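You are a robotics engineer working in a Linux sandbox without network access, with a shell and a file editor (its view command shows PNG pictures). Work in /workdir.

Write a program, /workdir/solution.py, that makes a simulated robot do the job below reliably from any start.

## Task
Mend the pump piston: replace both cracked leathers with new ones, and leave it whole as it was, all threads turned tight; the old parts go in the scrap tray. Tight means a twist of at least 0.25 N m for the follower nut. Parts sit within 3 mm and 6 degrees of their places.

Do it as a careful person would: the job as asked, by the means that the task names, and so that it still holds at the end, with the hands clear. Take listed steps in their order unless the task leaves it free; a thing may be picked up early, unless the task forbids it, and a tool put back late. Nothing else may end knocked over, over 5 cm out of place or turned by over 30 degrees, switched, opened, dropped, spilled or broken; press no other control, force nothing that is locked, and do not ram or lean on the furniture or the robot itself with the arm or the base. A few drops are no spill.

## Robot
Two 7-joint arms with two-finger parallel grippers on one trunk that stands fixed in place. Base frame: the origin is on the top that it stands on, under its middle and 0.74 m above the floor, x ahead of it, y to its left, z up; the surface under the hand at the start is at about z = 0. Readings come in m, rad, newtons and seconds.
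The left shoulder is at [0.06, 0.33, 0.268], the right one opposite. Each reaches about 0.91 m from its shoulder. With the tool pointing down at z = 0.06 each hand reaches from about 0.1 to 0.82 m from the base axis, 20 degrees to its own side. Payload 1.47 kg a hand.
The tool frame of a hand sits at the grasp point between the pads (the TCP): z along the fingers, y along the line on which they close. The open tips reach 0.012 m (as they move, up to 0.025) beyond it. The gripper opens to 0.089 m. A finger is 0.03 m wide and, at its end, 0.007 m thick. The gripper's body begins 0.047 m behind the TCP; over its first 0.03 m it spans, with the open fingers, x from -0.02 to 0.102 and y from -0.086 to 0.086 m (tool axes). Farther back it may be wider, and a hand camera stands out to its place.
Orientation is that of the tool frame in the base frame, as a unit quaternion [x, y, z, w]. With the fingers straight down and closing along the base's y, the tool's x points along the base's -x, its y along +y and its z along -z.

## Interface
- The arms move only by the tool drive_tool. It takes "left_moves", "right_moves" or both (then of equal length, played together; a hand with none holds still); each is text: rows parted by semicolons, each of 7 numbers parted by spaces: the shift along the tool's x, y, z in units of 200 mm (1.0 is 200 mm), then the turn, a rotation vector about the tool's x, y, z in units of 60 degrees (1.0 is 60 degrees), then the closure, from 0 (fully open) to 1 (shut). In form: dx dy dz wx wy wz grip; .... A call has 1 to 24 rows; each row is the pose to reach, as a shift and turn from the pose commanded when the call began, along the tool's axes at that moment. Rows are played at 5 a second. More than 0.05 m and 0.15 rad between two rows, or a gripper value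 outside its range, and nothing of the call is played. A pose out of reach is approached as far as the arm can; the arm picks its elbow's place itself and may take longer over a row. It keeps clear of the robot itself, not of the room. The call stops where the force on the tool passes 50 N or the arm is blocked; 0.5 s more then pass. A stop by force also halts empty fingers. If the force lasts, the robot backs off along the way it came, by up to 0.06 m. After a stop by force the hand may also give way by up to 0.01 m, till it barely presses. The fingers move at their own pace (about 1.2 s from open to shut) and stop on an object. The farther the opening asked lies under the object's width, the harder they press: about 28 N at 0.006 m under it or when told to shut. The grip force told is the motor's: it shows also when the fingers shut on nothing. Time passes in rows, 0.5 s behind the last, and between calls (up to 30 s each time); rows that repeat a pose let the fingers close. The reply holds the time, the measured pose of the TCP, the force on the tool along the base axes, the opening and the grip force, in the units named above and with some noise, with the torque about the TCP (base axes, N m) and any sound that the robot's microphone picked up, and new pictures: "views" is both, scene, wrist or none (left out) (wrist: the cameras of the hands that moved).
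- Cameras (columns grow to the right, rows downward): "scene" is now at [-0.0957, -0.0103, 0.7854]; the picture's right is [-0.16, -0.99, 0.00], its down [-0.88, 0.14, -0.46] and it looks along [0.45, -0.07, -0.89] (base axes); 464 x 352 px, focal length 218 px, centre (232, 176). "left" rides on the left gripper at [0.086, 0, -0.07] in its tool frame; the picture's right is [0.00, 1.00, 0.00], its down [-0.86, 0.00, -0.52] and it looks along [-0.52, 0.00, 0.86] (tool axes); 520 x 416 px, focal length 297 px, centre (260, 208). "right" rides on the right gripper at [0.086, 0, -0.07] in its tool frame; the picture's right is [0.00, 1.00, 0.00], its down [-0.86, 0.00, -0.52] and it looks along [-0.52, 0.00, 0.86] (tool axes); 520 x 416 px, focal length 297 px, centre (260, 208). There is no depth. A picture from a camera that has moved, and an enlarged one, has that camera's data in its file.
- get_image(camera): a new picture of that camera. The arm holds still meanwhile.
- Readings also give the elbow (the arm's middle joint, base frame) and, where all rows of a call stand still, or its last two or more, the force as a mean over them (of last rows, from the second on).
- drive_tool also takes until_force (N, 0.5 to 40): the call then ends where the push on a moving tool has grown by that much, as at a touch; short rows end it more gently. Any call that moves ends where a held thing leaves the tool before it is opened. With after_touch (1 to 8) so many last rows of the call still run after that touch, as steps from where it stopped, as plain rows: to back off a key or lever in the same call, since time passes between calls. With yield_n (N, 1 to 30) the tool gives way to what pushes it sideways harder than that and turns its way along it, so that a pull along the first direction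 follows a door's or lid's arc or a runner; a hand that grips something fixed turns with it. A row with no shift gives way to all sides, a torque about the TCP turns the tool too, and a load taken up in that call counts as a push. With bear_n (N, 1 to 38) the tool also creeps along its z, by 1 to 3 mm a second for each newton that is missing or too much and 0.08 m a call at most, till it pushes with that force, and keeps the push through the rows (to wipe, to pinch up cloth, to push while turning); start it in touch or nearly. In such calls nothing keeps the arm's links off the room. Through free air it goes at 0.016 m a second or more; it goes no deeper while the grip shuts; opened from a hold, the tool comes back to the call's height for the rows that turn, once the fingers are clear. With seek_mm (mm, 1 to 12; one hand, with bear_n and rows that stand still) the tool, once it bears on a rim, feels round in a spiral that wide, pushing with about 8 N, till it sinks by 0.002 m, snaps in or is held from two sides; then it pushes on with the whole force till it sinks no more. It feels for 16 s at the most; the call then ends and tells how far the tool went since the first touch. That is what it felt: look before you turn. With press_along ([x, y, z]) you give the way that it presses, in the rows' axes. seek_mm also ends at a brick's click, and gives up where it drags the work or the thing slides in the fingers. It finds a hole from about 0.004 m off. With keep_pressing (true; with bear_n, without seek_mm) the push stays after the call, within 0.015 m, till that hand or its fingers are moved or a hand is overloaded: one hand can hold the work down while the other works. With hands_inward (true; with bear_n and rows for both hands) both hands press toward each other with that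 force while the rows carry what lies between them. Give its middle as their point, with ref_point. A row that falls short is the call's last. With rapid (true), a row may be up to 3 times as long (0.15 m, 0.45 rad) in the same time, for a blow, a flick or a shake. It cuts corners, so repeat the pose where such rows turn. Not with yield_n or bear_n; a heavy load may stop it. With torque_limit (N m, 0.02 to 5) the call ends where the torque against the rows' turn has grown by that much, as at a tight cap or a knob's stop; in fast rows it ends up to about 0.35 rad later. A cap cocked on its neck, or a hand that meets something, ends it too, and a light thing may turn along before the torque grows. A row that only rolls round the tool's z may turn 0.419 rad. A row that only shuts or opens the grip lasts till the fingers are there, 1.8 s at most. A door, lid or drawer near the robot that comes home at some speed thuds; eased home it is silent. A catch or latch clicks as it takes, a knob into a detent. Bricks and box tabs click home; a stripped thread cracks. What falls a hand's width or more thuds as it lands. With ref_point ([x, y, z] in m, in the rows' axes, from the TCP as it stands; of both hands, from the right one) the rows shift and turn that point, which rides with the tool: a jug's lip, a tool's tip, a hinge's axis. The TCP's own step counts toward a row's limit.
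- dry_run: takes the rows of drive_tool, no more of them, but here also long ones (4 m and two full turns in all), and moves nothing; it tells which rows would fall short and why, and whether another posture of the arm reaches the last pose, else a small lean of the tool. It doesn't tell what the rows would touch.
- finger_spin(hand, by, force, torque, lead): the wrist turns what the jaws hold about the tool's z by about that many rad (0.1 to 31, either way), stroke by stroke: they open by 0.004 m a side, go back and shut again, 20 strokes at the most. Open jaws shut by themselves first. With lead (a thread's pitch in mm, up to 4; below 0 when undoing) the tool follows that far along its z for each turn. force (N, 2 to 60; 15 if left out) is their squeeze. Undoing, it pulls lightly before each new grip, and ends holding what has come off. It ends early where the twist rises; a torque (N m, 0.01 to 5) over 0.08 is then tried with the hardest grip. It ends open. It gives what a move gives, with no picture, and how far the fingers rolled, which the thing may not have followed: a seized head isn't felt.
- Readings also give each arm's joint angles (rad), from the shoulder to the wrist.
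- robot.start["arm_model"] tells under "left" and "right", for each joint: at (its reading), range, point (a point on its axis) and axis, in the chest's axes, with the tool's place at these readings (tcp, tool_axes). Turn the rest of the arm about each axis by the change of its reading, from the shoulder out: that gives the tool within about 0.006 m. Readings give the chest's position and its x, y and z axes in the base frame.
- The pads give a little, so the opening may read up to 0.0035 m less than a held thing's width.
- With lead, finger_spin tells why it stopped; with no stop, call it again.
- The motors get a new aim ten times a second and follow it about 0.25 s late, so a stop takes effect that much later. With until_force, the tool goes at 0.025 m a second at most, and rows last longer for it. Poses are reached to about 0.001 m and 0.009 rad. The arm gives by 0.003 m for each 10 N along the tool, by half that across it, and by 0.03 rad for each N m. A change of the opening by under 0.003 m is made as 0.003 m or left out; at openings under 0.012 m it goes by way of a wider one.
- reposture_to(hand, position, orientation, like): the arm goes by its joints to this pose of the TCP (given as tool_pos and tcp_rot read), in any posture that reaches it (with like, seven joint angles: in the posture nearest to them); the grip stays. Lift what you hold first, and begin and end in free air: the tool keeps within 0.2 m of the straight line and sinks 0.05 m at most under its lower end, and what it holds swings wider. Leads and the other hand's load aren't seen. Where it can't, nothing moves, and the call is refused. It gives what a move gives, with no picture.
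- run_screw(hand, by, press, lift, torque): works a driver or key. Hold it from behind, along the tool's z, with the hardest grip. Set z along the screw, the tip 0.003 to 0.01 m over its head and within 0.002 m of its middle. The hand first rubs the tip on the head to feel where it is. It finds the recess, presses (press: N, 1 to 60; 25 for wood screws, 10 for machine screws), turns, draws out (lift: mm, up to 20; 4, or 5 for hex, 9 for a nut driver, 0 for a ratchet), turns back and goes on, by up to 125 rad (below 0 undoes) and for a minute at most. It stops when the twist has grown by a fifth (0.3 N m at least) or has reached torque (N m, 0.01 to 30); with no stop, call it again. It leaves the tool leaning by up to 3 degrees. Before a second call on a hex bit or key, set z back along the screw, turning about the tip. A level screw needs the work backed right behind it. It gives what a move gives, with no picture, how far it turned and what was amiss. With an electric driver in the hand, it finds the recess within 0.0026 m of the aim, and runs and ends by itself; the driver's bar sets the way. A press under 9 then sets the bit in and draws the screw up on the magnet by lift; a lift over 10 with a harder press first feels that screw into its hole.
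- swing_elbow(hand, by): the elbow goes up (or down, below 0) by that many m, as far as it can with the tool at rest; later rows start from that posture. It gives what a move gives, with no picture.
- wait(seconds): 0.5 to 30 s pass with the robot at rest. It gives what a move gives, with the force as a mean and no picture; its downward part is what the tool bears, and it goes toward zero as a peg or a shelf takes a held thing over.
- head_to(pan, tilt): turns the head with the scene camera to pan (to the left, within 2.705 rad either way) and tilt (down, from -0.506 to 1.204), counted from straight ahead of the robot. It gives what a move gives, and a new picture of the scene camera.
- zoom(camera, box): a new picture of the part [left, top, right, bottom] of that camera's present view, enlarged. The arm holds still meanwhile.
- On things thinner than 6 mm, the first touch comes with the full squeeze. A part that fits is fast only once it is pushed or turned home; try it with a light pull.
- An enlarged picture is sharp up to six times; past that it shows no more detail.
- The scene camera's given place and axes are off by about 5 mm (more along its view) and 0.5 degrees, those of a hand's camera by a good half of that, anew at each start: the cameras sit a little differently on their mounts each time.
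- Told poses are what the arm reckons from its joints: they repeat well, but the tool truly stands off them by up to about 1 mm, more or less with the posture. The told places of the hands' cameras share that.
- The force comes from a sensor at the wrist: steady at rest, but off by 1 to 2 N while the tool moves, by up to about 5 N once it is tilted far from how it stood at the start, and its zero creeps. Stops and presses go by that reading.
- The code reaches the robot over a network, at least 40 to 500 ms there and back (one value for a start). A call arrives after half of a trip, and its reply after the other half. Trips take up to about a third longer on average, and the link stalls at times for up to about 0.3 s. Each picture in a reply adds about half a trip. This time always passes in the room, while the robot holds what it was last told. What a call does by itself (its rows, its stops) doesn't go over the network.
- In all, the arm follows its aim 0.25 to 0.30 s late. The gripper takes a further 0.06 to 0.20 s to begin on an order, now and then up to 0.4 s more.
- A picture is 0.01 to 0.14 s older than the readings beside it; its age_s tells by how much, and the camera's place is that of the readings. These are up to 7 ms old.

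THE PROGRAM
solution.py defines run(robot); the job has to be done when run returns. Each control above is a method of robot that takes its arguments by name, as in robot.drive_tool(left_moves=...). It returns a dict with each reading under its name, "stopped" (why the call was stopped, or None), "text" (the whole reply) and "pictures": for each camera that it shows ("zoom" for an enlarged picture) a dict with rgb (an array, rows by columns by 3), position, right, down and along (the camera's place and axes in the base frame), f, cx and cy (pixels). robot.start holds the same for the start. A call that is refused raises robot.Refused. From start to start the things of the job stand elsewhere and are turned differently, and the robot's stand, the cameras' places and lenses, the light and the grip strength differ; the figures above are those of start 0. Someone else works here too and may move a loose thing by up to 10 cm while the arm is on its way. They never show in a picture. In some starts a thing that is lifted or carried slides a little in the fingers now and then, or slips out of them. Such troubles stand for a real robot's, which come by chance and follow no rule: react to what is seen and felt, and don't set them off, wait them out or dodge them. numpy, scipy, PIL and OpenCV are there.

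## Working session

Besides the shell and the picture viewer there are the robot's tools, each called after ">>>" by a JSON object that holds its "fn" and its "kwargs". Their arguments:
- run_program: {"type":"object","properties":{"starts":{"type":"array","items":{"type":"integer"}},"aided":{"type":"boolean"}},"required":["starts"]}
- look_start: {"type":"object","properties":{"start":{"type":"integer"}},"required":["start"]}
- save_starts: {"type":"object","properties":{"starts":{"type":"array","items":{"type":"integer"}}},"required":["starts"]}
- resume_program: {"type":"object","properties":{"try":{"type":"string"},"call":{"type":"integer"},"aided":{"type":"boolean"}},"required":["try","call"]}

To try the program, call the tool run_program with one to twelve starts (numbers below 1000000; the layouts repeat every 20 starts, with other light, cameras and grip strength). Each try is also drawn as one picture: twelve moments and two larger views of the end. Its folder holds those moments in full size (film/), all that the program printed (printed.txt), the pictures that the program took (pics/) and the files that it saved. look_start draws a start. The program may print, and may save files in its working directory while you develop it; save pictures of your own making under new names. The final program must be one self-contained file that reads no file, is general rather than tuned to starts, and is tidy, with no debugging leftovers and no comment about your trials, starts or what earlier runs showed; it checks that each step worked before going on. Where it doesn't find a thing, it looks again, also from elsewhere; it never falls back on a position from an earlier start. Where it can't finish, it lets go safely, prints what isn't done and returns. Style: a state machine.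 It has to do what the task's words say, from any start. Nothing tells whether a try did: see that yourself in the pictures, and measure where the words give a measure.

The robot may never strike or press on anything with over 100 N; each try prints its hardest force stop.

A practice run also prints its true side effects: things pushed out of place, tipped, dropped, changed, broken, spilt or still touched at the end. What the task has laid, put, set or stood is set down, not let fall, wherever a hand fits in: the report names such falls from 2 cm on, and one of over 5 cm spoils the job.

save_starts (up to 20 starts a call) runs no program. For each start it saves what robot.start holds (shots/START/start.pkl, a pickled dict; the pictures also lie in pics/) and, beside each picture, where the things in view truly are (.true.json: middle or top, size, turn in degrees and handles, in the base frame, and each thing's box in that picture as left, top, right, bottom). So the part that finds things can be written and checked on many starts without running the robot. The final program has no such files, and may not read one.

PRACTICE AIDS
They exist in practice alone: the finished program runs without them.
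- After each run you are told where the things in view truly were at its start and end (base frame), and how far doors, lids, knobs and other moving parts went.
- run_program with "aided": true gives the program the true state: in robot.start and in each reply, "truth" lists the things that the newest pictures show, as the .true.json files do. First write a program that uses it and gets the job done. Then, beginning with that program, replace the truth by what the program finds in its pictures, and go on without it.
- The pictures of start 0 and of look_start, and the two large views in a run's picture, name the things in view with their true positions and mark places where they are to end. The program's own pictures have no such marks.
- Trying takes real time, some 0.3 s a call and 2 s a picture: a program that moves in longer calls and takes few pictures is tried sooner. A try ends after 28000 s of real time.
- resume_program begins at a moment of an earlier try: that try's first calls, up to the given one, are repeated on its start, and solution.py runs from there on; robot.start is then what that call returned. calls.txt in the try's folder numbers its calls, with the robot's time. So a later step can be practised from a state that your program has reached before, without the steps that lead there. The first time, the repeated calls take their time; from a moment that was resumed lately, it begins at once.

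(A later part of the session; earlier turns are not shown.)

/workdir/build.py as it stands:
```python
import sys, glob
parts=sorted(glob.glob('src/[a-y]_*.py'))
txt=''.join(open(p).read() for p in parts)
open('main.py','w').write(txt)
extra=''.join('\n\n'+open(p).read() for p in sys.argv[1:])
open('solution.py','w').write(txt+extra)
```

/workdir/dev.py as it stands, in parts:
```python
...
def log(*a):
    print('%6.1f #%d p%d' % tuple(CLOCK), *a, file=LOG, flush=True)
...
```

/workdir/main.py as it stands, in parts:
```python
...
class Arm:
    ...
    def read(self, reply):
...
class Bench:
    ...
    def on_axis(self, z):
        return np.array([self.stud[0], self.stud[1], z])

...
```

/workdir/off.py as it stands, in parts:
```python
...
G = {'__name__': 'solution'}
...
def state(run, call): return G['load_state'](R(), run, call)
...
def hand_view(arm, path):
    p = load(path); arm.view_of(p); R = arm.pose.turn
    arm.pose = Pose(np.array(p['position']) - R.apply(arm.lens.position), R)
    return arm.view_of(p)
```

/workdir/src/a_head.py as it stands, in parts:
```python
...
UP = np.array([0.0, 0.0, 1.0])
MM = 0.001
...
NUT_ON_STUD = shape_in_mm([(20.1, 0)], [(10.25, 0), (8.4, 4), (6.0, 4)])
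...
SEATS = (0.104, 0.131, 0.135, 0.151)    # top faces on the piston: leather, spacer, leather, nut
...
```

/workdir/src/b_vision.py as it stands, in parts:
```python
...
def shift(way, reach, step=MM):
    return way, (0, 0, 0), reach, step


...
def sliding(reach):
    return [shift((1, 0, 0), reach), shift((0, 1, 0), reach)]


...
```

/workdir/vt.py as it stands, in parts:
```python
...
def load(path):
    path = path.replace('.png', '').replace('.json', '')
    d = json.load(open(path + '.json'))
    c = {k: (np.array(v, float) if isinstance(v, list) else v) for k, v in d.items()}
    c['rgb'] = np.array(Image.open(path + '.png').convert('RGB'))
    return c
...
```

```bash
cd /workdir && cat src/d_arm.py
```

```text
# ------------------------------------------------------------------ moving

DOWN = Rotation.from_quat([0, 1, 0, 0])
FULL_GAP = 0.0889
YAWS = np.radians(np.arange(-180, 180, 15))
LEANS = (0.0, 0.2, -0.2, 0.35, -0.35)       # above zero the camera's side of the hand is up
TRAVEL_HEIGHTS = (0.22, 0.27, 0.34, 0.40)   # of the TCP
FREE_AIR = 0.33                             # with the TCP over this height the hand is clear of everything
ELBOW_OUT = (1.15, -0.7, -0.31, 1.51, -0.27, 2.29, -1.4)    # a posture that leaves the other arm most room


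def wrap(angle):
    return (angle + np.pi) % (2 * np.pi) - np.pi


def pointing_down(yaw, lean=0.0):
    return Rotation.from_euler('z', yaw) * DOWN * Rotation.from_euler('y', lean)


def tip_length(gap):
    """How far the finger tips stand out beyond the TCP at this opening."""
    return np.interp(gap, (0.018, 0.036, 0.053, 0.071, 0.089), (0.0255, 0.0247, 0.0226, 0.0188, 0.0125))


@dataclass
class Pose:
    position: np.ndarray
    turn: Rotation

    @property
    def yaw(self):
        _, _, z, w = (self.turn * DOWN.inv()).as_quat()
        return wrap(2 * np.arctan2(z, w))

    @property
    def slant(self):
        return (Rotation.from_euler('z', -self.yaw) * self.turn * DOWN.inv()).as_rotvec()

    def raised(self, by):
        return Pose(self.position + by * UP, self.turn)

    def at_height(self, z):
        return self.raised(z - self.position[2])

    def is_near(self, other, distance, angle):
        return np.linalg.norm(self.position - other.position) < distance \
            and (self.turn.inv() * other.turn).magnitude() < angle

    def to_base(self, points):
        return self.position + self.turn.apply(points)

    def to_tool(self, points):
        return self.turn.inv().apply(points - self.position)


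def between(start, end, swing, shares):
    """Poses along the straight line, the yaw changing by swing on the way."""
    yaw, first, last = start.yaw, start.slant, end.slant
    return [Pose(start.position + share * (end.position - start.position),
                 Rotation.from_euler('z', yaw + share * swing)
                 * Rotation.from_rotvec(first + share * (last - first)) * DOWN) for share in shares]


class Arm:
    """One arm with its hand and its camera."""

    def __init__(self, robot, side):
        self.robot, self.side = robot, side
        self.outward = 1 if side == 'left' else -1
        self.read(robot.start)
        self.closure = 1 - min(self.gap, FULL_GAP) / FULL_GAP
        self.model = {key: np.array(value, float) for key, value in robot.start['arm_model'][side].items()}
        self.chest = np.array(robot.start['chest position'])
        picture = robot.start['pictures'][side]
        self.lens = View(picture, self.pose.to_tool(np.array(picture['position'])))
        self.lens.axes = self.pose.turn.inv().apply(self.lens.axes)
        self.mount_error = np.zeros(6)
        self.table_colour = np.zeros(3)
        self.parked = False
        self.overhead = self.pose       # where the hand last was at a travelling height
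        self.missed = []                # goals that it fell short of

    def read(self, reply):
        def reading(name):
            return np.array(reply[f'{self.side}_{name}'], float)

        self.pose = Pose(reading('tool_pos'), Rotation.from_quat(reading('tcp_rot')))
        self.gap = float(reading('finger_gap'))
        self.force, self.torque = reading('contact_force'), reading('ft_torque')
        self.joints = reading('joint angles')
        return reply

    def rows(self, poses):
        """The poses as rows for drive_tool; turns run on past half a circle without a jump."""
        rows, last = [], np.array([0.0, 0.0, 0.0, 1.0])
        for pose in poses:
            quaternion = (self.pose.turn.inv() * pose.turn).as_quat()
            last = quaternion if quaternion @ last >= 0 else -quaternion
            turn = unit(last[:3]) * 2 * np.arctan2(np.linalg.norm(last[:3]), last[3])
            numbers = [*self.pose.to_tool(pose.position) / 0.2, *turn / np.radians(60), self.closure]
            rows.append(' '.join(f'{number:.5f}' for number in numbers))
        return {f'{self.side}_moves': '; '.join(rows)}

    def drive(self, poses, **options):
        self.parked = False
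        if self.pose.position[2] > TRAVEL_HEIGHTS[0] - 5 * MM:
            self.overhead = self.pose
        return self.read(self.robot.drive_tool(**self.rows(poses), **options))['stopped']

    def tool_at(self, joints):
        model = self.model
        position, turn = model['tcp'], Rotation.from_matrix(model['tool_axes'].T)
        for point, axis, change in reversed(list(zip(model['point'], model['axis'], joints - model['at']))):
            step = Rotation.from_rotvec(axis * change)
            position, turn = point + step.apply(position - point), step * turn
        return Pose(position + self.chest, turn)

    def distance_to(self, point):
        """From the shoulder, seen from above."""
        return np.linalg.norm((point - self.model['point'][0])[:2])

    def bearing(self, pose):
        """The direction from the shoulder to a pose, seen from above."""
        x, y, _ = pose.position - self.model['point'][0]
        return np.arctan2(y, x)

    def upright_posture(self, pose):
        """The joint angles that reach a pose with the elbow in the upright plane through hand and shoulder."""
        bearing = self.bearing(pose)
        guess = [-self.outward * bearing, 0, 0, 1.6, 0, 1.4, wrap(self.outward * (pose.yaw - bearing) - np.pi)]

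        def misfit(joints):
            tool = self.tool_at(joints)
            return [*100 * (tool.position - pose.position), *20 * (tool.turn.inv() * pose.turn).as_rotvec(), joints[2]]

        return least_squares(misfit, guess).x

    def wrist_at(self, pose):
        """About where the last joint will stand at this pose."""
        turn = pose.yaw - self.pose.yaw - self.bearing(pose) + self.bearing(self.pose)
        return wrap(self.joints[-1] + self.outward * turn)

    def swing(self, start, end):
        """The change of yaw between two poses that keeps the last joint off its ends."""
        change, carried = wrap(end.yaw - start.yaw), self.bearing(end) - self.bearing(start)
        if abs(change - carried) < 0.3:
            return change
        return carried + self.outward * (self.wrist_at(end) - self.wrist_at(start))

    def sweep(self, start, route, stride):
        """Poses along a route, a stride apart at most; 1 rad of yaw counts as 0.1 m."""
        poses = []
        for first, last in zip([start, *route], route):
            swing = self.swing(first, last)
            count = 1 + int(max(np.linalg.norm(last.position - first.position), 0.1 * abs(swing)) / stride)
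            poses += between(first, last, swing, np.arange(1, count + 1) / count)
        return poses

    def can_follow(self, route):
        rows = self.rows(self.sweep(self.pose, route, 0.18))
        try:
            return 'every row is in reach' in self.robot.dry_run(**rows)['text']
        except self.robot.Refused:
            return False

    def glide(self, goal, step, **options):
        """Go straight to goal in rows of that step at most. Returns why it stopped, if it did."""
        for _ in range(12):
            swing = self.swing(self.pose, goal)
            turn = abs(swing) + np.linalg.norm(goal.slant - self.pose.slant)
            needed = max(np.linalg.norm(goal.position - self.pose.position) / step, turn / 0.13, 1)
            ease = [0.3, 0.65] if needed > 2 and step > 0.01 else []
            lengths = np.cumsum([*ease, *[1] * int(np.ceil(needed - 2 * sum(ease))), *ease[::-1]])
            poses = between(self.pose, goal, swing, lengths / lengths[-1])
            stopped = self.drive(poses[:22], **options)
            if stopped or len(poses) <= 22:
                return stopped
        return 'it gets no nearer'

    def move(self, goal, step=0.035, **options):
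        stopped = self.glide(goal, step, **options)
        if stopped:
            raise Trouble(stopped.split(';')[0])
        if not self.pose.is_near(goal, 6 * MM, 0.06):
            self.missed.append(goal)
            raise OutOfReach(f'the {self.side} arm fell short of its goal')

    def settle(self, goal, within=0.3 * MM):
        """Work off the little that a move leaves over."""
        for _ in range(4):
            miss = goal.position - self.pose.position
            if np.hypot(miss[0], miss[1]) < within and abs(miss[2]) < 2.5 * within:
                return
            self.move(goal)

    def open_to(self, gap):
        self.closure = float(np.clip(1 - gap / FULL_GAP, 0, 1))
        self.drive([self.pose] * 2)

    def shut(self):
        self.closure = 1.0
        self.drive([self.pose] * 3)

    def spin(self, **options):
        reply = self.read(self.robot.finger_spin(hand=self.side, **options))
        self.closure = 1 - min(self.gap, FULL_GAP) / FULL_GAP
        return reply['stopped'] or ''

    def draw_back(self):
        """Gently up to a travelling height: straight up, or else the way that the hand came down."""
        for goal in (self.pose.at_height(TRAVEL_HEIGHTS[0]), self.overhead):
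            if self.pose.position[2] < TRAVEL_HEIGHTS[0] - 5 * MM:
                self.glide(goal, 5 * MM, until_force=15)

    def climb(self):
        """Up to where the arm has free air all round."""
        if self.pose.position[2] < FREE_AIR:
            self.glide(self.pose.at_height(FREE_AIR), 0.035)
        x, y, z = self.pose.position
        self.glide(Pose(np.array([np.clip(x, 0.25, 0.33), y, max(z, 0.40)]), self.pose.turn), 0.04)

    def reposture(self, goal, like):
        try:
            self.read(self.robot.reposture_to(hand=self.side, position=goal.position.tolist(),
                                              orientation=goal.turn.as_quat().tolist(), like=list(map(float, like))))
        except self.robot.Refused:
            self.glide(goal, 0.04)

    def straighten(self):
        """Bring the elbow upright again: long moves and turns let the arm's posture wander."""
        self.climb()
        goal = Pose(self.pose.position, pointing_down(1.6 * self.outward))
        self.reposture(goal, self.upright_posture(goal))

    def park(self):
        """Up and out to its own side, clear of the work and of the scene camera's view."""
        if not self.parked:
            rest = Pose(np.array([0.25, 0.32 * self.outward, 0.55]), pointing_down(self.outward))
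            self.climb()
            self.glide(Pose(rest.position, self.pose.turn), 0.04)
            self.reposture(rest, ELBOW_OUT)
            self.parked = True

    def view_of(self, picture):
        """A picture of the hand's camera, placed by the tool's reading and the camera's learnt mount."""
        view = View(picture)
        self.pose = Pose(self.pose.position, Rotation.from_matrix(view.axes.T @ self.lens.axes))
        position, axes = remount(self.lens.position, self.lens.axes, self.mount_error)
        view.position, view.axes = self.pose.to_base(position), self.pose.turn.apply(axes)
        view.fingers = [self.pose.to_base(finger_points(self.gap) * [1, way, 1]) for way in (1, -1)]
        return view

    def look(self):
        view = self.view_of(self.robot.get_image(camera=self.side)['pictures'][self.side])
        self.table_colour = view.balance(self.pose.position).table
        return view

    def look_closely(self, point, half=0.04):
        box = self.lens.box_round(self.pose.to_tool(point), half)
        view = self.view_of(self.robot.zoom(camera=self.side, box=box)['pictures']['zoom'])
        view.colour -= self.table_colour
        return view


def remount(position, axes, error):
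    """A camera's place and axes, put right by a shift and a turn in its own axes."""
    return position + error[:3] @ axes, Rotation.from_rotvec(error[3:]).as_matrix().T @ axes


def finger_points(gap):
    """Points on the outside of the finger on the tool's +y side, in the tool frame."""
    tip = tip_length(gap)
    outline = ((-0.035, 0.0), (tip, 0.0), (tip, 0.007), (tip - 0.012, 0.011), (tip - 0.025, 0.014),
               (tip - 0.040, 0.020), (-0.035, 0.035))
    return np.array([(x, gap / 2 + y, z) for z, y in outline for x in (-0.015, 0, 0.015)])


def hand_points(gap):
    """Points on the outside of the fingers, the gripper and its camera, in the tool frame."""
    points = [*finger_points(gap), *finger_points(gap) * [1, -1, 1]]
    blocks = (((-0.015, 0.015), gap / 2 + 0.047, (-0.09, -0.05)),   # knuckles
              ((-0.032, 0.032), 0.053, (-0.10, -0.044)),            # gripper
              ((-0.043, 0.043), 0.053, (-0.22, -0.11)),             # wrist
              ((-0.062, 0.105), 0.018, (-0.135, -0.075)),           # fittings
              ((0.075, 0.105), 0.016, (-0.075, -0.063)))            # camera
    for xs, y, zs in blocks:
        points += itertools.product(*(np.linspace(low, high, 2 + int((high - low) / 0.022))
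                                      for low, high in (xs, (-y, y), zs)))
    return np.array(points)


def box_distance(points, placing, length, width, top, at=(0, 0)):
    x, y, z = placing.to_own(points).T
    beyond = np.abs(x - at[0]) - length / 2, np.abs(y - at[1]) - width / 2, z - top
    return np.linalg.norm(np.maximum(beyond, 0), axis=0)


def post_distance(points, middle, radius, top):
    beyond = np.linalg.norm(points[:, :2] - middle[:2], axis=1) - radius, points[:, 2] - top
    return np.linalg.norm(np.maximum(beyond, 0), axis=0)
```

```bash
cd /workdir && cat src/e_bench.py; cat dev.py; cat off.py; cat rp.py
```

```text
# ------------------------------------------------------------------ what is known of the table

@dataclass(eq=False)
class Part:
    name: str
    shape: Shape                # as it lies
    tint: object                # how like its own colour a pixel is
    grip_depth: float           # of the finger tips under its top face
    scrap: bool = False
    missing: bool = False
    fallen: bool = False        # it may lie in any way
    top: np.ndarray = None      # middle of the top face, where it was last seen
    axis: tuple = (0, 0, 1)     # stands out of the top face
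    doubted: list = field(default_factory=list)     # places at which it was thought to be, and could not be taken

    @property
    def width(self):
        return 2 * self.shape.radius

    @property
    def centre(self):
        return self.top - self.shape.height / 2 * np.array(self.axis)

    @property
    def is_leather(self):
        return self.shape in (LEATHER, UPTURNED)

    @property
    def shapes(self):
        """The shapes that it can show."""
        return (LEATHER, UPTURNED) if self.is_leather else (self.shape,)

    def doubt(self):
        self.doubted.append(self.centre)
        self.missing = True

    def is_ruled_out(self, place):
        return sum(np.linalg.norm(place - other) < 0.03 for other in self.doubted) > 1

    def stand_at(self, top):
        self.top, self.axis, self.missing, self.fallen = top, UP, False, False

    def turn_over(self):
        """Count the other face as the top one."""
        self.top, self.axis = 2 * self.centre - self.top, -self.axis
        self.shape = {LEATHER: UPTURNED, UPTURNED: LEATHER}.get(self.shape, self.shape)

    def face_for(self, turn):
        """The face that a hand turned so takes as the top one, as its middle and its axis."""
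        if not self.is_leather and turn.apply([0.6, 0, -0.8]) @ self.axis < 0:
            return 2 * self.centre - self.top, -self.axis
        return self.top, self.axis

    def gripping(self, yaw, lean=0.0):
        """The pose at which the fingers take it across its width."""
        turn = pointing_down(yaw, lean)
        top, axis = self.face_for(turn)
        fingers = turn.apply(UP)
        sideways = fingers - (fingers @ axis) * axis
        depth = self.grip_depth - 0.015 * np.linalg.norm(sideways) - 3 * MM * (axis[2] < 0.99)
        return Pose(top - depth * axis + 0.010 * sideways - tip_length(self.width) * fingers, turn)

    def grips(self):
        """The ways to take it: the jaws close across its axis, and the hand can set it level afterwards."""
        for lean, yaw in itertools.product(LEANS + (0.5, -0.5, -0.65) * self.fallen, YAWS):
            turn = pointing_down(yaw, lean)
            x, y, z = turn.inv().apply(self.face_for(turn)[1])
            slant = np.arctan2(x, -z)
            if abs(y) < 0.2 and -0.5 < slant < 1.2:
                yield abs(slant) + 2 * abs(y), yaw, lean, self.gripping(yaw, lean)


class Bench:
    """The things on the table, as far as the pictures have shown them."""

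    def __init__(self):
        self.leaflet = self.tray = self.plate = self.stud = None
        both = ('lower', 'upper')
        self.old = [Part(f'{which} cracked leather', LEATHER, dark, 14 * MM, scrap=True) for which in both]
        self.new = [Part(f'{which} new leather', LEATHER, orange, 13.5 * MM, missing=True) for which in both]
        self.spacer = Part('spacer', SPACER, grey, 21 * MM)
        self.nut = Part('follower nut', NUT, brass, 13 * MM)
        self.parts = [*self.old, *self.new, self.spacer, self.nut]
        self.stack = [self.old[0], self.spacer, self.old[1], self.nut]
        self.mended = [self.new[0], self.spacer, self.new[1], self.nut]
        self.held = None
        self.scrapped = []

    @property
    def stripped(self):
        return not any(part.scrap for part in self.stack)

    @property
    def stack_top(self):
        return self.stack[-1].top[2] if self.stack else SEATS[0]

    def lost(self):
        return next((part for part in self.parts if part.missing), None)

    def lose(self, part, near):
        part.top, part.axis, part.missing, part.fallen = np.append(near[:2], part.shape.height), UP, True, True
        self.held = None
        for parts in (self.stack, self.scrapped):
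            if part in parts:
                parts.remove(part)

    def loose(self):
        return [part for part in self.parts if part is not self.held and part not in self.stack and not part.missing]

    def place_piston(self, x, y, yaw):
        self.plate, self.stud = Placing(x, y, yaw), np.array([x, y, STUD_TOP])
        for part, seat in zip(self.stack, SEATS):
            part.stand_at(self.on_axis(seat))

    def on_axis(self, z):
        return np.array([self.stud[0], self.stud[1], z])

    def next_seat(self, part):
        """The height of a part's top face when it has been slid on: the nut stays on top of the thread."""
        return SEATS[len(self.stack)] + (6 * MM if part is self.nut else 0.0)

    def round_stud(self, shape, top):
        """The shape as it looks at that place: on the piston the stud hides some of it."""
        on_piston = np.linalg.norm(top[:2] - self.stud[:2]) < 5 * MM
        return replace(shape, post=STUD_TOP - top[2]) if on_piston else shape

    def floor_at(self, point):
        in_tray = np.all(np.abs(self.tray.to_own(point)[:2]) < (0.08, 0.055))
        return TRAY_FLOOR if in_tray else 0.0

    def is_open_table(self, point):
        """Whether a part can lie there within the work's reach: not under the robot, nor behind the leaflet."""
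        behind = self.leaflet and self.leaflet.to_own(point)[0] > 0.1
        return point[0] > 0 and room_to_robot(point) > 0.09 and np.linalg.norm(point[:2] - self.stud[:2]) < 0.5 \
            and not behind

    def clearance(self, points, apart_from=None):
        """How near these points come to anything that stands on the table."""
        distances = [post_distance(points, part.centre, part.shape.radius + 4 * MM * part.fallen,
                                   part.centre[2] + part.shape.radius if part.fallen else part.top[2])
                     for part in self.loose() if part is not apart_from]
        if self.plate:
            distances += [box_distance(points, self.plate, 0.140, 0.080, 0.012),
                          box_distance(points, self.plate, 0.090, 0.058, 0.045),
                          post_distance(points, self.stud, 0.026, self.stack_top),
                          post_distance(points, self.stud, 0.015, STUD_TOP)]
        if self.tray:
            for way in (1, -1):
                distances += [box_distance(points, self.tray, 0.160, 0.005, 0.028, (0, way * 0.0525)),
                              box_distance(points, self.tray, 0.005, 0.110, 0.028, (way * 0.0775, 0))]
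        if self.leaflet:
            x, _, z = self.leaflet.to_own(points).T
            before_sheet = 0.42 * z - 0.9 * x
            from_stand = box_distance(points, self.leaflet, 0.2, 0.42, 0.268, (0.1, 0))
            distances.append(np.maximum(before_sheet, from_stand) - 0.008)
        else:
            distances.append(points[:, 2] - 0.27)
        return min(distance.min() for distance in distances)

    def sheet_mask(self, view):
        """Zero where the leaflet is in the picture: its drawings are no parts."""
        return view.mask_without(*[self.leaflet.to_base(LEAFLET_SHEET)] if self.leaflet else [])

    def table_mask(self, view):
        """Zero where the piston in its clamp, the robot's trunk or its fingers are in the picture."""
        clamp = self.plate.to_base(PLATE_TOP + level_outline(0.140, 0.080, 0.0) + level_outline(0.090, 0.058, 0.045))
        column = [*disc(self.on_axis(0.045), 0.026), *disc(self.on_axis(self.stack_top), 0.026), *disc(self.stud, 0.01)]
        return view.mask_without(clamp, column, TRUNK, *view.fingers)

    def find_leaflet(self, view):
        found = fit_outline(view, paleness(view.colour), LEAFLET_SHEET, Placing(0.35, 0, 0), 0.4, 1.4, 0.02)
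        if found.score > 0.37:
            self.leaflet = found

    def find_tray(self, view):
        start, reach = (self.tray, 0.13) if self.tray else (Placing(0.3, 0, 0), 0.6)
        found = fit_outline(view, green(view.colour), TRAY_RIM, start, reach, np.pi / 2, 0.016)
        floor = found.to_base(np.mgrid[-0.07:0.07:9j, -0.045:0.045:7j, 0.02:0.02:1j].reshape(3, -1).T)
        if found.score < 0.45 or view.sample(green(view.colour), floor).mean() < 0.45:
            return False
        found.yaw = start.yaw + wrap(2 * (found.yaw - start.yaw)) / 2
        for part in self.scrapped:
            part.top = found.to_base(self.tray.to_own(part.top))
        self.tray = found
        return True

    def find_piston(self, view):
        plate = fit_outline(view, orange(view.colour) * self.sheet_mask(view), PLATE_TOP,
                            Placing(0.3, 0, 0), 0.5, np.pi / 2, 0.012)
        nuts = self.rings(view, NUT_ON_STUD, brass, SEATS[-1], (plate.x, plate.y), 0.03) if plate.score > 0.35 else []
        if nuts:
            self.place_piston(*nuts[0].top[:2], plate.yaw)

    def rings(self, view, shape, tint, z, around, reach):
        """The level rings of one kind that a picture shows, the clearest first."""
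        fits = [fit_ring(view, shape, place, UP, sliding(3 * MM))
                for place in Overhead(view, z, around, reach, self.sheet_mask(view)).rings(shape, tint)]
        return sorted((fit for fit in fits if is_like(fit, tint)), key=lambda fit: -fit.support)

    def is_taken(self, point, part):
        """Whether another loose part is known to lie there."""
        return any(np.linalg.norm(point[:2] - other.centre[:2]) < 0.025 for other in self.loose()
                   if other is not part and (other.tint is part.tint or part.fallen))

    def find_level(self, view, part, around, reach):
        """Look for a part that lies level on the table: at its last place, else round the one given."""
        if not part.missing:
            fit = fit_ring(view, part.shape, part.top, UP, sliding(12 * MM))
            if is_like(fit, part.tint):
                part.top = fit.top
                return True
        for fit in self.rings(view, part.shape, part.tint, part.shape.height, around, reach):
            if not self.is_taken(fit.top, part) and np.linalg.norm(fit.top[:2] - self.stud[:2]) > 0.03:
                part.stand_at(fit.top)
                return True
        return False

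    def tinted(self, view, part):
        """How like the part each pixel on the table is."""
        colour = cv2.GaussianBlur(view.colour, (0, 0), 1.2)
        return part.tint(colour) * unlike_table(colour) * self.table_mask(view)

    def likely_places(self, view, part, around, reach):
        """Where a part that may lie in any way could have its centre, with the support that a fit needs there."""
        patches = Overhead(view, 0.014, around, reach, self.sheet_mask(view)).patches(self.tinted(view, part))
        places = [(part.centre, 0.45)] * (not part.missing) + [(place, 0.55) for place in patches]
        return [(place, needed) for place, needed in places if self.is_open_table(place) and view.shows(place)
                and not self.is_taken(place, part) and not part.is_ruled_out(place)][:5]

    def find_tumbled(self, view, part, place, needed):
        """Look in a close picture for a part that may lie in any way."""
        fit = fit_tumbled(view, part.shapes, place, self.tinted(view, part))
        if not is_sure(fit, part.tint, needed) or self.is_taken(fit.top, part):
            return False
        if fit.axis[2] > 0.93 and self.clearance(fit.top[None], part) > 0.035:      # nothing is there to lean on
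            fit.axis = UP
        hang = max(depth * fit.axis[2] + radius * np.hypot(*fit.axis[:2]) for radius, depth in fit.shape.outer)
        above = fit.top[2] - hang - self.floor_at(fit.top)
        sight = fit.top - view.position
        part.top = fit.top - sight * above / sight[2] if above < 0.012 else fit.top
        part.shape, part.axis, part.missing, part.fallen = fit.shape, fit.axis, False, True
        if part.axis[2] < {LEATHER: -0.35, UPTURNED: 0.35}.get(part.shape, 0.0):
            part.turn_over()
        return True

    def is_in_tray(self, view, part):
        return self.floor_at(part.top) > 0 and green(view.sample(view.colour, disc(part.top, 0.022))).mean() < 0.5


def room_to_robot(point):
    return np.linalg.norm(point[:2] - ROBOT_FEET, axis=1).min()


def is_like(fit, tint):
    return fit.support > 0.5 and tint(fit.colour).mean() > 0.5


def is_sure(fit, tint, needed):
    """Whether a fit has the support needed; more is needed where glare or shade hides the colour."""
    return fit.support > needed + 0.15 * (tint(fit.colour).mean() < 0.4)


def is_bare(view, spot):
    colour = view.sample(view.colour, disc(spot, 0.04))
    return np.mean(np.abs(colour[:, 1:]).max(1) > 0.13) < 0.04 and np.mean(dark(colour)) < 0.3


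def disc(middle, radius):
    x, y = np.mgrid[-1:1:13j, -1:1:13j].reshape(2, -1)
    return middle + radius * np.stack([x, y, 0 * x], -1)[np.hypot(x, y) <= 1]
# ---- development log (not part of the final program)
import functools, traceback, time
np.set_printoptions(precision=4, suppress=True, linewidth=220)
LOG = open('log.txt', 'w')
CLOCK = [0.0, 0, 0]
def log(*a):
    print('%6.1f #%d p%d' % tuple(CLOCK), *a, file=LOG, flush=True)
class Spy:
    def __init__(s, robot): s._r = robot; s.start = robot.start; s.Refused = robot.Refused
    def __getattr__(s, name):
        fn = getattr(s._r, name)
        def call(**kw):
            r = fn(**kw); CLOCK[1] += 1; CLOCK[2] += len(r.get('pictures') or {})
            CLOCK[0] = r.get('clock', CLOCK[0])
            if name == 'dry_run':
                if 'every row' not in r['text']: log('    dry:', r['text'][:150])
            elif r.get('stopped') or name == 'finger_spin' or 'sound' in r['text']:
                keys = ('clock', 'left_', 'right_', 'chest', 'head', 'right joints', 'left joints')
                log('   ', name, ' | '.join(l for l in r['text'].split('\n') if not l.startswith(keys)).replace('the force on the tool changed by as much as was asked', 'TOUCH').split('; the commanded pose')[0][:260])
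            return r
        return call
import pickle
class Saver(pickle.Pickler):
    def persistent_id(s, o):
        if isinstance(o, Spy): return 'robot'
        n = getattr(o, '__name__', None) if callable(o) else None
        if n and globals().get(n) is o and getattr(o, '__module__', None) == Pose.__module__: return n
class Loader(pickle.Unpickler):
    def persistent_load(s, n): return s.robot if n == 'robot' else globals()[n]
def save_state(job):
    for a in job.arms: a.lens.logs = a.lens.colour = None
    with open('state_%d.pkl' % CLOCK[1], 'wb') as f: Saver(f).dump((job, list(CLOCK)))
def load_state(robot, run, call):
    with open('/workdir/runs/%s/state_%d.pkl' % (run, call), 'rb') as f:
        l = Loader(f); l.robot = Spy(robot); job, clock = l.load()
    CLOCK[0], CLOCK[1] = clock[:2]
    job.__dict__.setdefault('crooked', False)
    for a in job.arms: a.lens.fingers = []
    for p in job.bench.parts:
        p.__dict__.setdefault('doubted', [])
        p.shape = next(s for s in (LEATHER, UPTURNED, SPACER, NUT) if s.outer == p.shape.outer)
    return job
def wrap_method(cls, name, after=None, before=False):
    fn = getattr(cls, name)
    @functools.wraps(fn)
    def w(self, *a, **k):
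        if before: save_state(self)
        if before: log('STATE', name, self.bench.held.name if self.bench.held else (self.wanted().name if self.wanted() else ''), *[np.round(a.joints, 1) for a in self.arms if not a.parked])
        try: r = fn(self, *a, **k)
        except Trouble as t:
            if before: log('  TROUBLE', t, [l.name for l in traceback.extract_tb(t.__traceback__) if l.name != 'w'])
            raise
        if after: log('  ', name, after(self, r, *a))
        return r
    setattr(cls, name, w)
def pl(p): return None if p is None else '(%.3f %.3f %.0f s%.2f)' % (p.x, p.y, np.degrees(p.yaw), p.score)
AFTER = dict(
    survey=lambda s, r: f'leaf {pl(s.bench.leaflet)} tray {pl(s.bench.tray)} plate {pl(s.bench.plate)} new {[p.top for p in s.bench.new]} {s.arm.side} {s.home_yaw}',
    calibrate=lambda s, r: f'{s.arm.mount_error * 1000} stud {s.bench.stud}')
for n in ('survey calibrate unscrew pull_off lay_aside scrap fetch thread_on tighten inspect recover regroup search turn_over').split():
    if hasattr(Job, n): wrap_method(Job, n, AFTER.get(n), True)
wrap_method(Job, 'measure_held', lambda s, r: 'CROOKED' if s.crooked else f'{s.held_top * 1000} tilt {np.degrees(s.held_axis[0]):.1f} base {s.holder.pose.to_base(s.held_top)} gap {s.holder.gap} F {s.holder.force}')
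wrap_method(Job, 'plan', lambda s, r, *a: r and f'{a[0].side} yaw {np.degrees(r[0]):.0f} lean {r[1]} via {[np.round(p.position, 3).tolist() for p in r[2]]}')
wrap_method(Job, 'sight_on_piston', lambda s, r, *a: f'{r} {a[0].top}')
wrap_method(Bench, 'find_level', lambda s, r, *a: f'{a[1].name} {r} {a[1].top}')
wrap_method(Bench, 'find_tumbled', lambda s, r, *a: f'{r} at {a[2]} ' + (f'{a[1].centre} axis {np.round(a[1].axis, 2)} {"UPTURNED" * (a[1].shape is UPTURNED)}' if r else ''))
wrap_method(Bench, 'is_in_tray', lambda s, r, *a: f'{r} {green(a[0].sample(a[0].colour, disc(a[1].top, 0.022))).mean():.2f}')
wrap_method(Bench, 'find_tray', lambda s, r, *a: f'{r} {pl(s.tray)}')
wrap_method(Arm, 'reposture', lambda s, r, *a: f'{s.side} {np.round(s.joints, 1)}')
_fit = fit_ring
def fit_ring(view, shape, top, axis, freedoms):
    f = _fit(view, shape, top, axis, freedoms)
    if 2 < len(freedoms) < 5 or freedoms[0][2] > 0.004: log('      fit s%.2f' % f.support, 'd', np.round((f.top - top) * 1000, 2), 'col', np.round(np.median(f.colour, 0), 2))
    return f
_tumbled = fit_tumbled
def fit_tumbled(view, shapes, centre, tinted):
    t = time.time(); f = _tumbled(view, shapes, centre, tinted)
    log('      tumbled s%.2f' % f.support, f.top, np.round(f.axis, 2), 'up' * (f.shape is UPTURNED), 'col', np.round(np.median(f.colour, 0), 2), '%.1fs' % (time.time() - t))
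    return f
def run(robot):
    t = time.time()
    try: Job(Spy(robot)).run()
    except Exception: log(traceback.format_exc()); raise
    log('END real %.0f s' % (time.time() - t))
"""offline helpers: exec the program + dev in one namespace, load states and pictures"""
import os, sys, glob, numpy as np
os.makedirs('/tmp/off', exist_ok=True)
sys.path.insert(0, '/workdir')
from vt import load
G = {'__name__': 'solution'}
import types
mod = types.ModuleType('solution'); sys.modules['solution'] = mod; G = mod.__dict__
cwd = os.getcwd(); os.chdir('/tmp/off')
exec(compile(open('/workdir/main.py').read() + '\n' + open('/workdir/dev.py').read(), 'solution', 'exec'), G)
os.chdir(cwd)
G['log'] = lambda *a: print(*a)
class R: start = None; Refused = Exception
def state(run, call): return G['load_state'](R(), run, call)
globals().update({k: v for k, v in G.items() if not k.startswith('__')})
def pic(run, k):
    fs = sorted(glob.glob(f'/workdir/runs/{run}/pics/*.png'), key=lambda f: int(f.split('/')[-1].split('_')[0]))
    fs = [f for f in fs if '/000_' not in f]
    resumed = not any('/000_' in f for f in glob.glob(f'/workdir/runs/{run}/pics/*.png'))
    return fs[k - 1 + SKIP.get(run, 0)]
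SKIP = {}
def hand_view(arm, path):
    p = load(path); arm.view_of(p); R = arm.pose.turn
    arm.pose = Pose(np.array(p['position']) - R.apply(arm.lens.position), R)
    return arm.view_of(p)
"""replay set: (kind, name, view, shape, top, axis, tag) for fits in the logs"""
from off import *
import re, pickle
def cases(pats, kinds=('measure_held','sight_on_piston','find_level')):
    for d in sorted(sum((glob.glob('runs/'+a+'*') for a in pats),[])):
        run=d[5:]
        L=open(d+'/log.txt').read().split('\n'); job=None
        fs=[f for f in sorted(glob.glob(d+'/pics/*.png'), key=lambda f:int(f.split('/')[-1].split('_')[0])) if '/000_' not in f]
        for l in L:
            w=l.split()
            if 'STATE' in l:
                job=state(run,int(w[1][1:])); st=w[4]; part=job.bench.held or job.wanted()
                if st in('unscrew','tighten'): part=job.bench.nut
                if st=='pull_off': part=job.bench.stack[-1]
                continue
            if len(w)<4 or w[3] not in kinds or 'CROOK' in l or 'False' in l and w[3]!='sight_on_piston' or st in('survey','search') or part is None: continue
            f=fs[int(w[2][1:])-1]; p=load(f)
            if abs(p['f']/1-0)<0: continue
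            nums=[float(x) for x in re.findall(r'-?\d+\.\d*(?:e-?\d+)?',l.split(w[3])[1])]
            arm=job.arm
            v=hand_view(arm,f); v.colour=v.colour-arm.table_colour
            if w[3]=='measure_held':
                top=arm.pose.to_base(np.array(nums[:3])/1000); t=np.radians(nums[3]); axis=arm.pose.turn.apply([t,0,-np.sqrt(1-t*t)])
                if np.linalg.norm(top-nums[4:7])>0.002: continue
            else: top=np.array(nums[:3]); axis=UP
            sh={'spacer':SPACER,'follower nut':NUT}.get(part.name,LEATHER)
            yield w[3], part.name.replace('lower ','').replace('upper ',''), v, job.bench.round_stud(sh,top), top, axis, f'{run} {w[2]}', arm.pose
def rimsof(v,shape,top,axis):
    turn=tilt_onto(UP,axis); a,b=visible_rims(shape,turn.inv().apply(v.position-top))
    s=v.project(top+turn.apply(a)); n=unit(v.project(top+turn.apply(b))-s)[...,::-1]*[1,-1]
    return a,s,n
def agree(v,E,s,n):
    c,r=np.clip(np.rint(s),0,v.size-1).astype(int).T; e=E[r,c]
    return e[:,0]*(n[:,0]**2-n[:,1]**2)+e[:,1]*2*n[:,0]*n[:,1]
```

```bash
cd /workdir && ls runs | tail -30; head -60 runs/052_start123/log.txt | cut -c1-260; ls runs/052_start123 | head -30; cat an.py
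```

```text
043_start113
043_start114
043_start115
043_start116
043_start117
043_start118
043_start119
043_start120
043_start121
050_start118
051_start1007
051_start1038
051_start1041
051_start1087
051_start1092
051_start1095
051_start1118
051_start120
052_start122
052_start123
052_start124
052_start125
052_start126
052_start127
052_start128
052_start129
052_start130
052_start131
052_start132
052_start133
   0.0 #0 p0 STATE survey  [ 1.  -0.8 -0.4  2.2 -0.3  1.7 -2.4] [ 0.5 -0.   0.1  1.6  0.   1.5 -2.6]
   5.3 #3 p0    reposture right [ 1.1 -0.7 -0.3  1.5 -0.3  2.3 -1.5]
  25.7 #8 p0    reposture left [ 1.1 -0.7 -0.3  1.5 -0.3  2.3 -1.5]
  27.0 #9 p1    find_tray True (0.444 -0.256 -45 s0.87)
  27.0 #10 p2    find_level lower new leather True [0.2722 0.0151 0.016 ]
  27.0 #10 p2    find_level upper new leather True [0.1865 0.0916 0.016 ]
  33.2 #12 p2    reposture right [ 0.1 -0.6 -0.   1.6 -0.   2.2 -1.5]
  33.2 #13 p2    survey leaf (0.445 -0.020 49 s0.69) tray (0.444 -0.256 -45 s0.87) plate (0.270 -0.091 -45 s1.00) new [array([0.2722, 0.0151, 0.016 ]), array([0.1865, 0.0916, 0.016 ])] right -1.6
  33.2 #13 p2 STATE calibrate  [ 0.1 -0.6 -0.   1.6 -0.   2.2 -1.5]
  38.3 #18 p4       fit s0.98 d [6.21 2.94 6.23] col [-0.15  0.14  0.57]
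  43.2 #21 p5       fit s0.93 d [-3.48 -3.05 -2.88] col [-1.02  0.24  0.6 ]
  50.9 #25 p6       fit s0.96 d [ 2.66 -4.43 -1.56] col [0.04 0.12 0.53]
  55.2 #28 p7       fit s0.90 d [-0.01 -1.53 -2.98] col [-0.61  0.15  0.55]
  55.2 #28 p7   TROUBLE the looks at the nut disagree ['calibrate']
  55.2 #28 p7 STATE recover  [ 0.1 -0.6  0.6  2.6  0.4  1.1 -1. ]
  59.1 #30 p7 STATE calibrate  [ 0.1 -0.6  0.6  2.5  0.4  1.2 -1. ]
  63.0 #36 p9       fit s0.98 d [6.11 2.53 5.66] col [-0.07  0.14  0.57]
  67.8 #39 p10       fit s0.92 d [-3.35 -2.75 -2.49] col [-1.08  0.24  0.61]
  75.9 #43 p11       fit s0.98 d [ 2.59 -4.21 -1.13] col [0.12 0.12 0.53]
  80.2 #46 p12       fit s0.89 d [-0.01 -1.41 -2.37] col [-0.5   0.15  0.55]
  80.2 #46 p12   TROUBLE the looks at the nut disagree ['calibrate']
  80.2 #46 p12 STATE recover  [ 0.2 -0.6  0.6  2.6  0.4  1.1 -1. ]
  84.1 #48 p12 STATE calibrate  [ 0.2 -0.6  0.6  2.5  0.3  1.2 -1. ]
  87.7 #54 p14       fit s0.98 d [5.86 2.57 5.94] col [0.02 0.14 0.56]
  92.5 #57 p15       fit s0.92 d [-3.07 -2.73 -2.52] col [-1.13  0.24  0.63]
 100.3 #61 p16       fit s0.98 d [ 3.04 -4.14 -1.62] col [0.12 0.12 0.53]
 104.6 #64 p17       fit s0.89 d [ 0.08 -1.19 -2.47] col [-0.58  0.15  0.56]
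 104.6 #64 p17   TROUBLE the looks at the nut disagree ['calibrate']
 104.6 #64 p17 STATE recover  [ 0.2 -0.6  0.6  2.6  0.4  1.1 -1. ]
 108.3 #66 p17 STATE calibrate  [ 0.2 -0.6  0.6  2.5  0.3  1.2 -1. ]
 111.9 #72 p19       fit s0.98 d [6.44 2.96 6.01] col [-0.11  0.14  0.57]
 116.8 #75 p20       fit s0.93 d [-3.73 -3.16 -2.8 ] col [-1.12  0.25  0.61]
 124.5 #79 p21       fit s0.97 d [ 2.44 -4.56 -1.92] col [0.05 0.12 0.53]
 128.8 #82 p22       fit s0.89 d [-0.45 -1.51 -2.83] col [-0.56  0.15  0.56]
 128.8 #82 p22   TROUBLE the looks at the nut disagree ['calibrate']
 128.8 #82 p22 STATE recover  [ 0.2 -0.5  0.6  2.6  0.3  1.1 -1. ]
 132.6 #84 p22 STATE calibrate  [ 0.2 -0.6  0.6  2.5  0.3  1.2 -1. ]
 136.2 #90 p24       fit s0.98 d [5.78 3.09 6.02] col [-0.19  0.14  0.57]
 141.0 #93 p25       fit s0.91 d [-2.74 -3.26 -2.89] col [-1.15  0.25  0.61]
 148.8 #97 p26       fit s0.96 d [ 3.03 -4.78 -1.81] col [-0.12  0.12  0.52]
 153.1 #100 p27       fit s0.90 d [ 0.39 -1.6  -2.61] col [-0.62  0.15  0.54]
 153.1 #100 p27   TROUBLE the looks at the nut disagree ['calibrate']
 153.1 #100 p27 STATE recover  [ 0.3 -0.5  0.5  2.6  0.3  1.1 -1. ]
 156.8 #102 p27 STATE calibrate  [ 0.2 -0.6  0.5  2.5  0.3  1.2 -1. ]
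 160.4 #108 p29       fit s0.98 d [6.16 3.01 5.88] col [-0.15  0.14  0.57]
 165.2 #111 p30       fit s0.92 d [-2.71 -3.53 -2.47] col [-1.08  0.25  0.61]
 172.9 #115 p31       fit s0.97 d [ 2.47 -4.39 -1.52] col [0.07 0.12 0.52]
 177.3 #118 p32       fit s0.88 d [-0.28 -1.53 -2.66] col [-0.49  0.14  0.55]
 177.3 #118 p32   TROUBLE the looks at the nut disagree ['calibrate']
 177.3 #118 p32 STATE recover  [ 0.3 -0.5  0.5  2.6  0.3  1.  -1. ]
 181.2 #120 p32 STATE calibrate  [ 0.3 -0.6  0.5  2.5  0.3  1.1 -1. ]
 184.8 #126 p34       fit s0.98 d [5.98 2.9  5.82] col [-0.07  0.14  0.57]
 189.7 #129 p35       fit s0.93 d [-3.35 -3.16 -2.32] col [-1.03  0.25  0.61]
 197.4 #133 p36       fit s0.97 d [ 2.93 -4.66 -1.45] col [0.17 0.12 0.52]
 201.7 #136 p37       fit s0.88 d [ 0.03 -1.63 -2.44] col [-0.5   0.15  0.55]
 201.7 #136 p37   TROUBLE the looks at the nut disagree ['calibrate']
 201.7 #136 p37 STATE recover  [ 0.3 -0.5  0.5  2.6  0.3  1.  -0.9]
 205.6 #138 p37 STATE calibrate  [ 0.3 -0.6  0.5  2.5  0.3  1.1 -0.9]
 209.2 #144 p39       fit s0.98 d [5.97 2.73 6.24] col [-0.17  0.14  0.57]
 214.1 #147 p40       fit s0.92 d [-3.15 -2.93 -2.9 ] col [-1.09  0.25  0.61]
calls.txt
film
film.png
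log.txt
pics
printed.txt
solution.py
state_0.pkl
state_100.pkl
state_102.pkl
state_118.pkl
state_120.pkl
state_13.pkl
state_136.pkl
state_138.pkl
state_28.pkl
state_30.pkl
state_46.pkl
state_48.pkl
state_64.pkl
state_66.pkl
state_82.pkl
state_84.pkl
import sys,glob,re
for d in sorted(sum((glob.glob('runs/'+a+'*') for a in sys.argv[1:]),[])):
    try: L=open(d+'/log.txt').read().split('\n')
    except OSError: continue
    st=''; out=[]; ys=[]; fits=[]; last=None; spins=0
    for l in L:
        t=l[7:]
        if 'STATE' in l: st=' '.join(l.split('STATE ')[1].split('[')[0].split()); 
        m=re.search(r'fit s([\d.]+)',l)
        if m: last=float(m.group(1))
        m=re.search(r'measure_held \[ *(\S+) +(\S+) +(\S+) *\] tilt (\S+)',l)
        if m:
            x,y,z,tl=map(float,m.groups()); ys.append(y)
            exp={'nut':10.8,'spacer':3.0}.get(st.split()[-1],9.0)
            if st.split()[0] in('pull_off','unscrew'): exp=z
            if abs(x)>2 or abs(y)>0.7 or abs(z-exp)>2 or abs(tl)>2: out.append(f'{l.split()[1]} {l.split()[2]} {st}: held {x:.1f} {y:.1f} {z:.1f} t{tl}')
        if ('measure_held' in l or 'sight_on' in l or 'find_level' in l and 'True' in l) and last is not None and last<0.56 and st!='survey': out.append(f'{l.split()[1]} {l.split()[2]} {st}: weak {last} {l.split()[3]}')
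        if 'measure_held' in l or 'sight_on' in l or 'find_level' in l: last=None
        if 'finger_spin' in l: spins+=1
        if 'drive_tool' in l and not st.startswith(('scrap','lay_aside')) or 'sound' in l or 'TROUBLE' in l or 'left the tool' in l: out.append(f'{st}: '+' '.join(t.split())[:150])
    print(d[5:],'spins',spins,'y %.2f..%.2f'%(min(ys),max(ys)) if ys else '', L[-2].split('END')[-1] if 'END' in L[-2] else 'NO END')
    for o in out: print('    ',o)
```

```bash
cd /workdir && cat runs/052_start123/printed.txt | head -40; ls runs/052_start123/pics | head; ls shots | head -50 | tr '\n' ' '; ls shots/3; ls shots/3/pics; cat shots/3/pics/*scene*.true.json | head -80; cat vt.py
```

```text
calibrate: the looks at the nut disagree
calibrate: the looks at the nut disagree
calibrate: the looks at the nut disagree
calibrate: the looks at the nut disagree
calibrate: the looks at the nut disagree
calibrate: the looks at the nut disagree
calibrate: the looks at the nut disagree
calibrate: the looks at the nut disagree
Not done: the lower cracked leather is not in the scrap tray; the upper cracked leather is not in the scrap tray; the lower new leather is not on the piston; the upper new leather is not on the piston; the nut is not turned tight.
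000_left.json
000_left.png
000_right.json
000_right.png
000_scene.json
000_scene.png
013_scene.json
013_scene.png
014_zoom.json
014_zoom.png
0 1 10 1000 1001 1002 1003 1004 1005 1006 1007 1008 1009 1010 1011 1012 1013 1014 1015 1016 1017 1018 1019 1020 1021 1022 1023 1024 1025 1026 1027 1028 1029 1030 1031 1032 1033 1034 1035 1036 1037 1038 1039 1040 1041 1042 1043 1044 1045 1046 pics
start.pkl
000_left.json
000_left.png
000_left.true.json
000_right.json
000_right.png
000_right.true.json
000_scene.json
000_scene.png
000_scene.true.json
{"time_s": 0.0, "things": [{"name": "spacer ring", "centre": [0.276, -0.092, 0.117], "size": [0.043, 0.043, 0.027], "yaw": -45.0, "tilt": 0, "foot_top_z": [0.104, 0.131]}, {"name": "new leather", "centre": [0.191, 0.091, 0.008], "size": [0.051, 0.051, 0.016], "yaw": -48.0, "tilt": 0, "foot_top_z": [0.0, 0.016], "box": [172, 209, 187, 223]}, {"name": "new leather", "centre": [0.277, 0.014, 0.008], "size": [0.051, 0.051, 0.016], "yaw": 145.0, "tilt": 0, "foot_top_z": [0.0, 0.016], "box": [187, 183, 200, 196]}, {"name": "follower nut", "centre": [0.276, -0.092, 0.143], "size": [0.042, 0.042, 0.016], "yaw": -45.0, "tilt": 0, "foot_top_z": [0.135, 0.151], "box": [210, 159, 223, 171]}, {"name": "cracked leather", "centre": [0.276, -0.092, 0.096], "size": [0.051, 0.051, 0.016], "yaw": -45.0, "tilt": 0, "foot_top_z": [0.088, 0.104], "box": [211, 171, 224, 178]}, {"name": "cracked leather", "centre": [0.276, -0.092, 0.127], "size": [0.051, 0.051, 0.016], "yaw": -45.0, "tilt": 0, "foot_top_z": [0.119, 0.135], "box": [210, 164, 224, 174]}, {"name": "scrap tray", "top": [0.46, -0.262, 0.004], "size": [0.154, 0.104], "yaw": -48.0}, {"name": "leaflet", "centre": [0.501, 0.043, 0.133], "size": [0.42, 0.193, 0.265], "yaw": -40.0, "tilt": 0, "foot_top_z":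 [0.0, 0.265], "box": [104, 62, 213, 197]}, {"name": "scrap tray", "centre": [0.46, -0.262, 0.014], "size": [0.16, 0.11, 0.028], "yaw": -48.0, "tilt": 0, "foot_top_z": [0.0, 0.028], "box": [224, 118, 260, 154]}]}import json, numpy as np, cv2
from PIL import Image
def load(path):
    path = path.replace('.png', '').replace('.json', '')
    d = json.load(open(path + '.json'))
    c = {k: (np.array(v, float) if isinstance(v, list) else v) for k, v in d.items()}
    c['rgb'] = np.array(Image.open(path + '.png').convert('RGB'))
    return c
def proj(c, P):
    d = np.asarray(P) - c['position']
    z = d @ c['along']
    return np.stack([c['cx'] + c['f'] * (d @ c['right']) / z, c['cy'] + c['f'] * (d @ c['down']) / z], -1)
def rect(c, P, half, res):
    g = np.arange(-half, half + res / 2, res)
    X, Y = np.meshgrid(g, g, indexing='ij')
    uv = proj(c, np.stack([P[0] + X, P[1] + Y, np.full_like(X, P[2])], -1)).astype(np.float32) - 0.5
    return cv2.remap(c['rgb'], uv[..., 0], uv[..., 1], cv2.INTER_CUBIC)
```

```bash
cd /workdir && python3 build.py dev.py >/dev/null; cat > cal_data.py <<'EOF'
from off import *
import re, pickle, json
from multiprocessing import Pool
G['log']=lambda *a:None
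def truth(start):
    for f in sorted(glob.glob(f'shots/{start%20}/pics/*.true.json')):
        for t in json.load(open(f))['things']:
            if t['name']=='follower nut': return np.array(t['centre'])
def one(d):
    run=d[5:]; out=[]
    try: L=open(d+'/log.txt').read().split('\n')
    except OSError: return out
    fs=[f for f in sorted(glob.glob(d+'/pics/*.png'), key=lambda f:int(f.split('/')[-1].split('_')[0])) if '/000_' not in f]
    if not L or 'STATE survey' not in L[0]: return out
    st=None
    for l in L:
        w=l.split()
        if 'STATE' in l:
            st=w[4]
            if st=='calibrate':
                try: job=state(run,int(w[1][1:]))
                except Exception as e: return out
                cur=dict(run=run,side=job.arm.side,s=[],truth=truth(int(run.split('start')[1])),lens=(job.arm.lens.position,job.arm.lens.axes)); out.append(cur)
                nut=job.bench.on_axis(SEATS[-1])
            continue
        if st=='calibrate' and ' fit s' in l:
            f=fs[int(w[2][1:])-1]; v=hand_view(job.arm,f)
            fit=G['_fit'](v,NUT_ON_STUD,nut,UP,[*sliding(0.012 if cur['s'] else 0.02),shift(UP,6*MM,2*MM)])
            if not cur['s']: nut=fit.top
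            cur['s'].append((v.position,v.axes,v.axes@(fit.top-v.position),fit.support,f))
    return out[:2]
if __name__=='__main__':
    ds=sorted(glob.glob('runs/0[345]*'))
    with Pool(8) as p: r=sum(p.map(one,ds),[])
    pickle.dump(r,open('cal.pkl','wb')); print(len(r))
EOF
nproc; time python3 cal_data.py
```

```text
2
44
real	0m24.578s
user	0m41.555s
sys	0m4.334s
```

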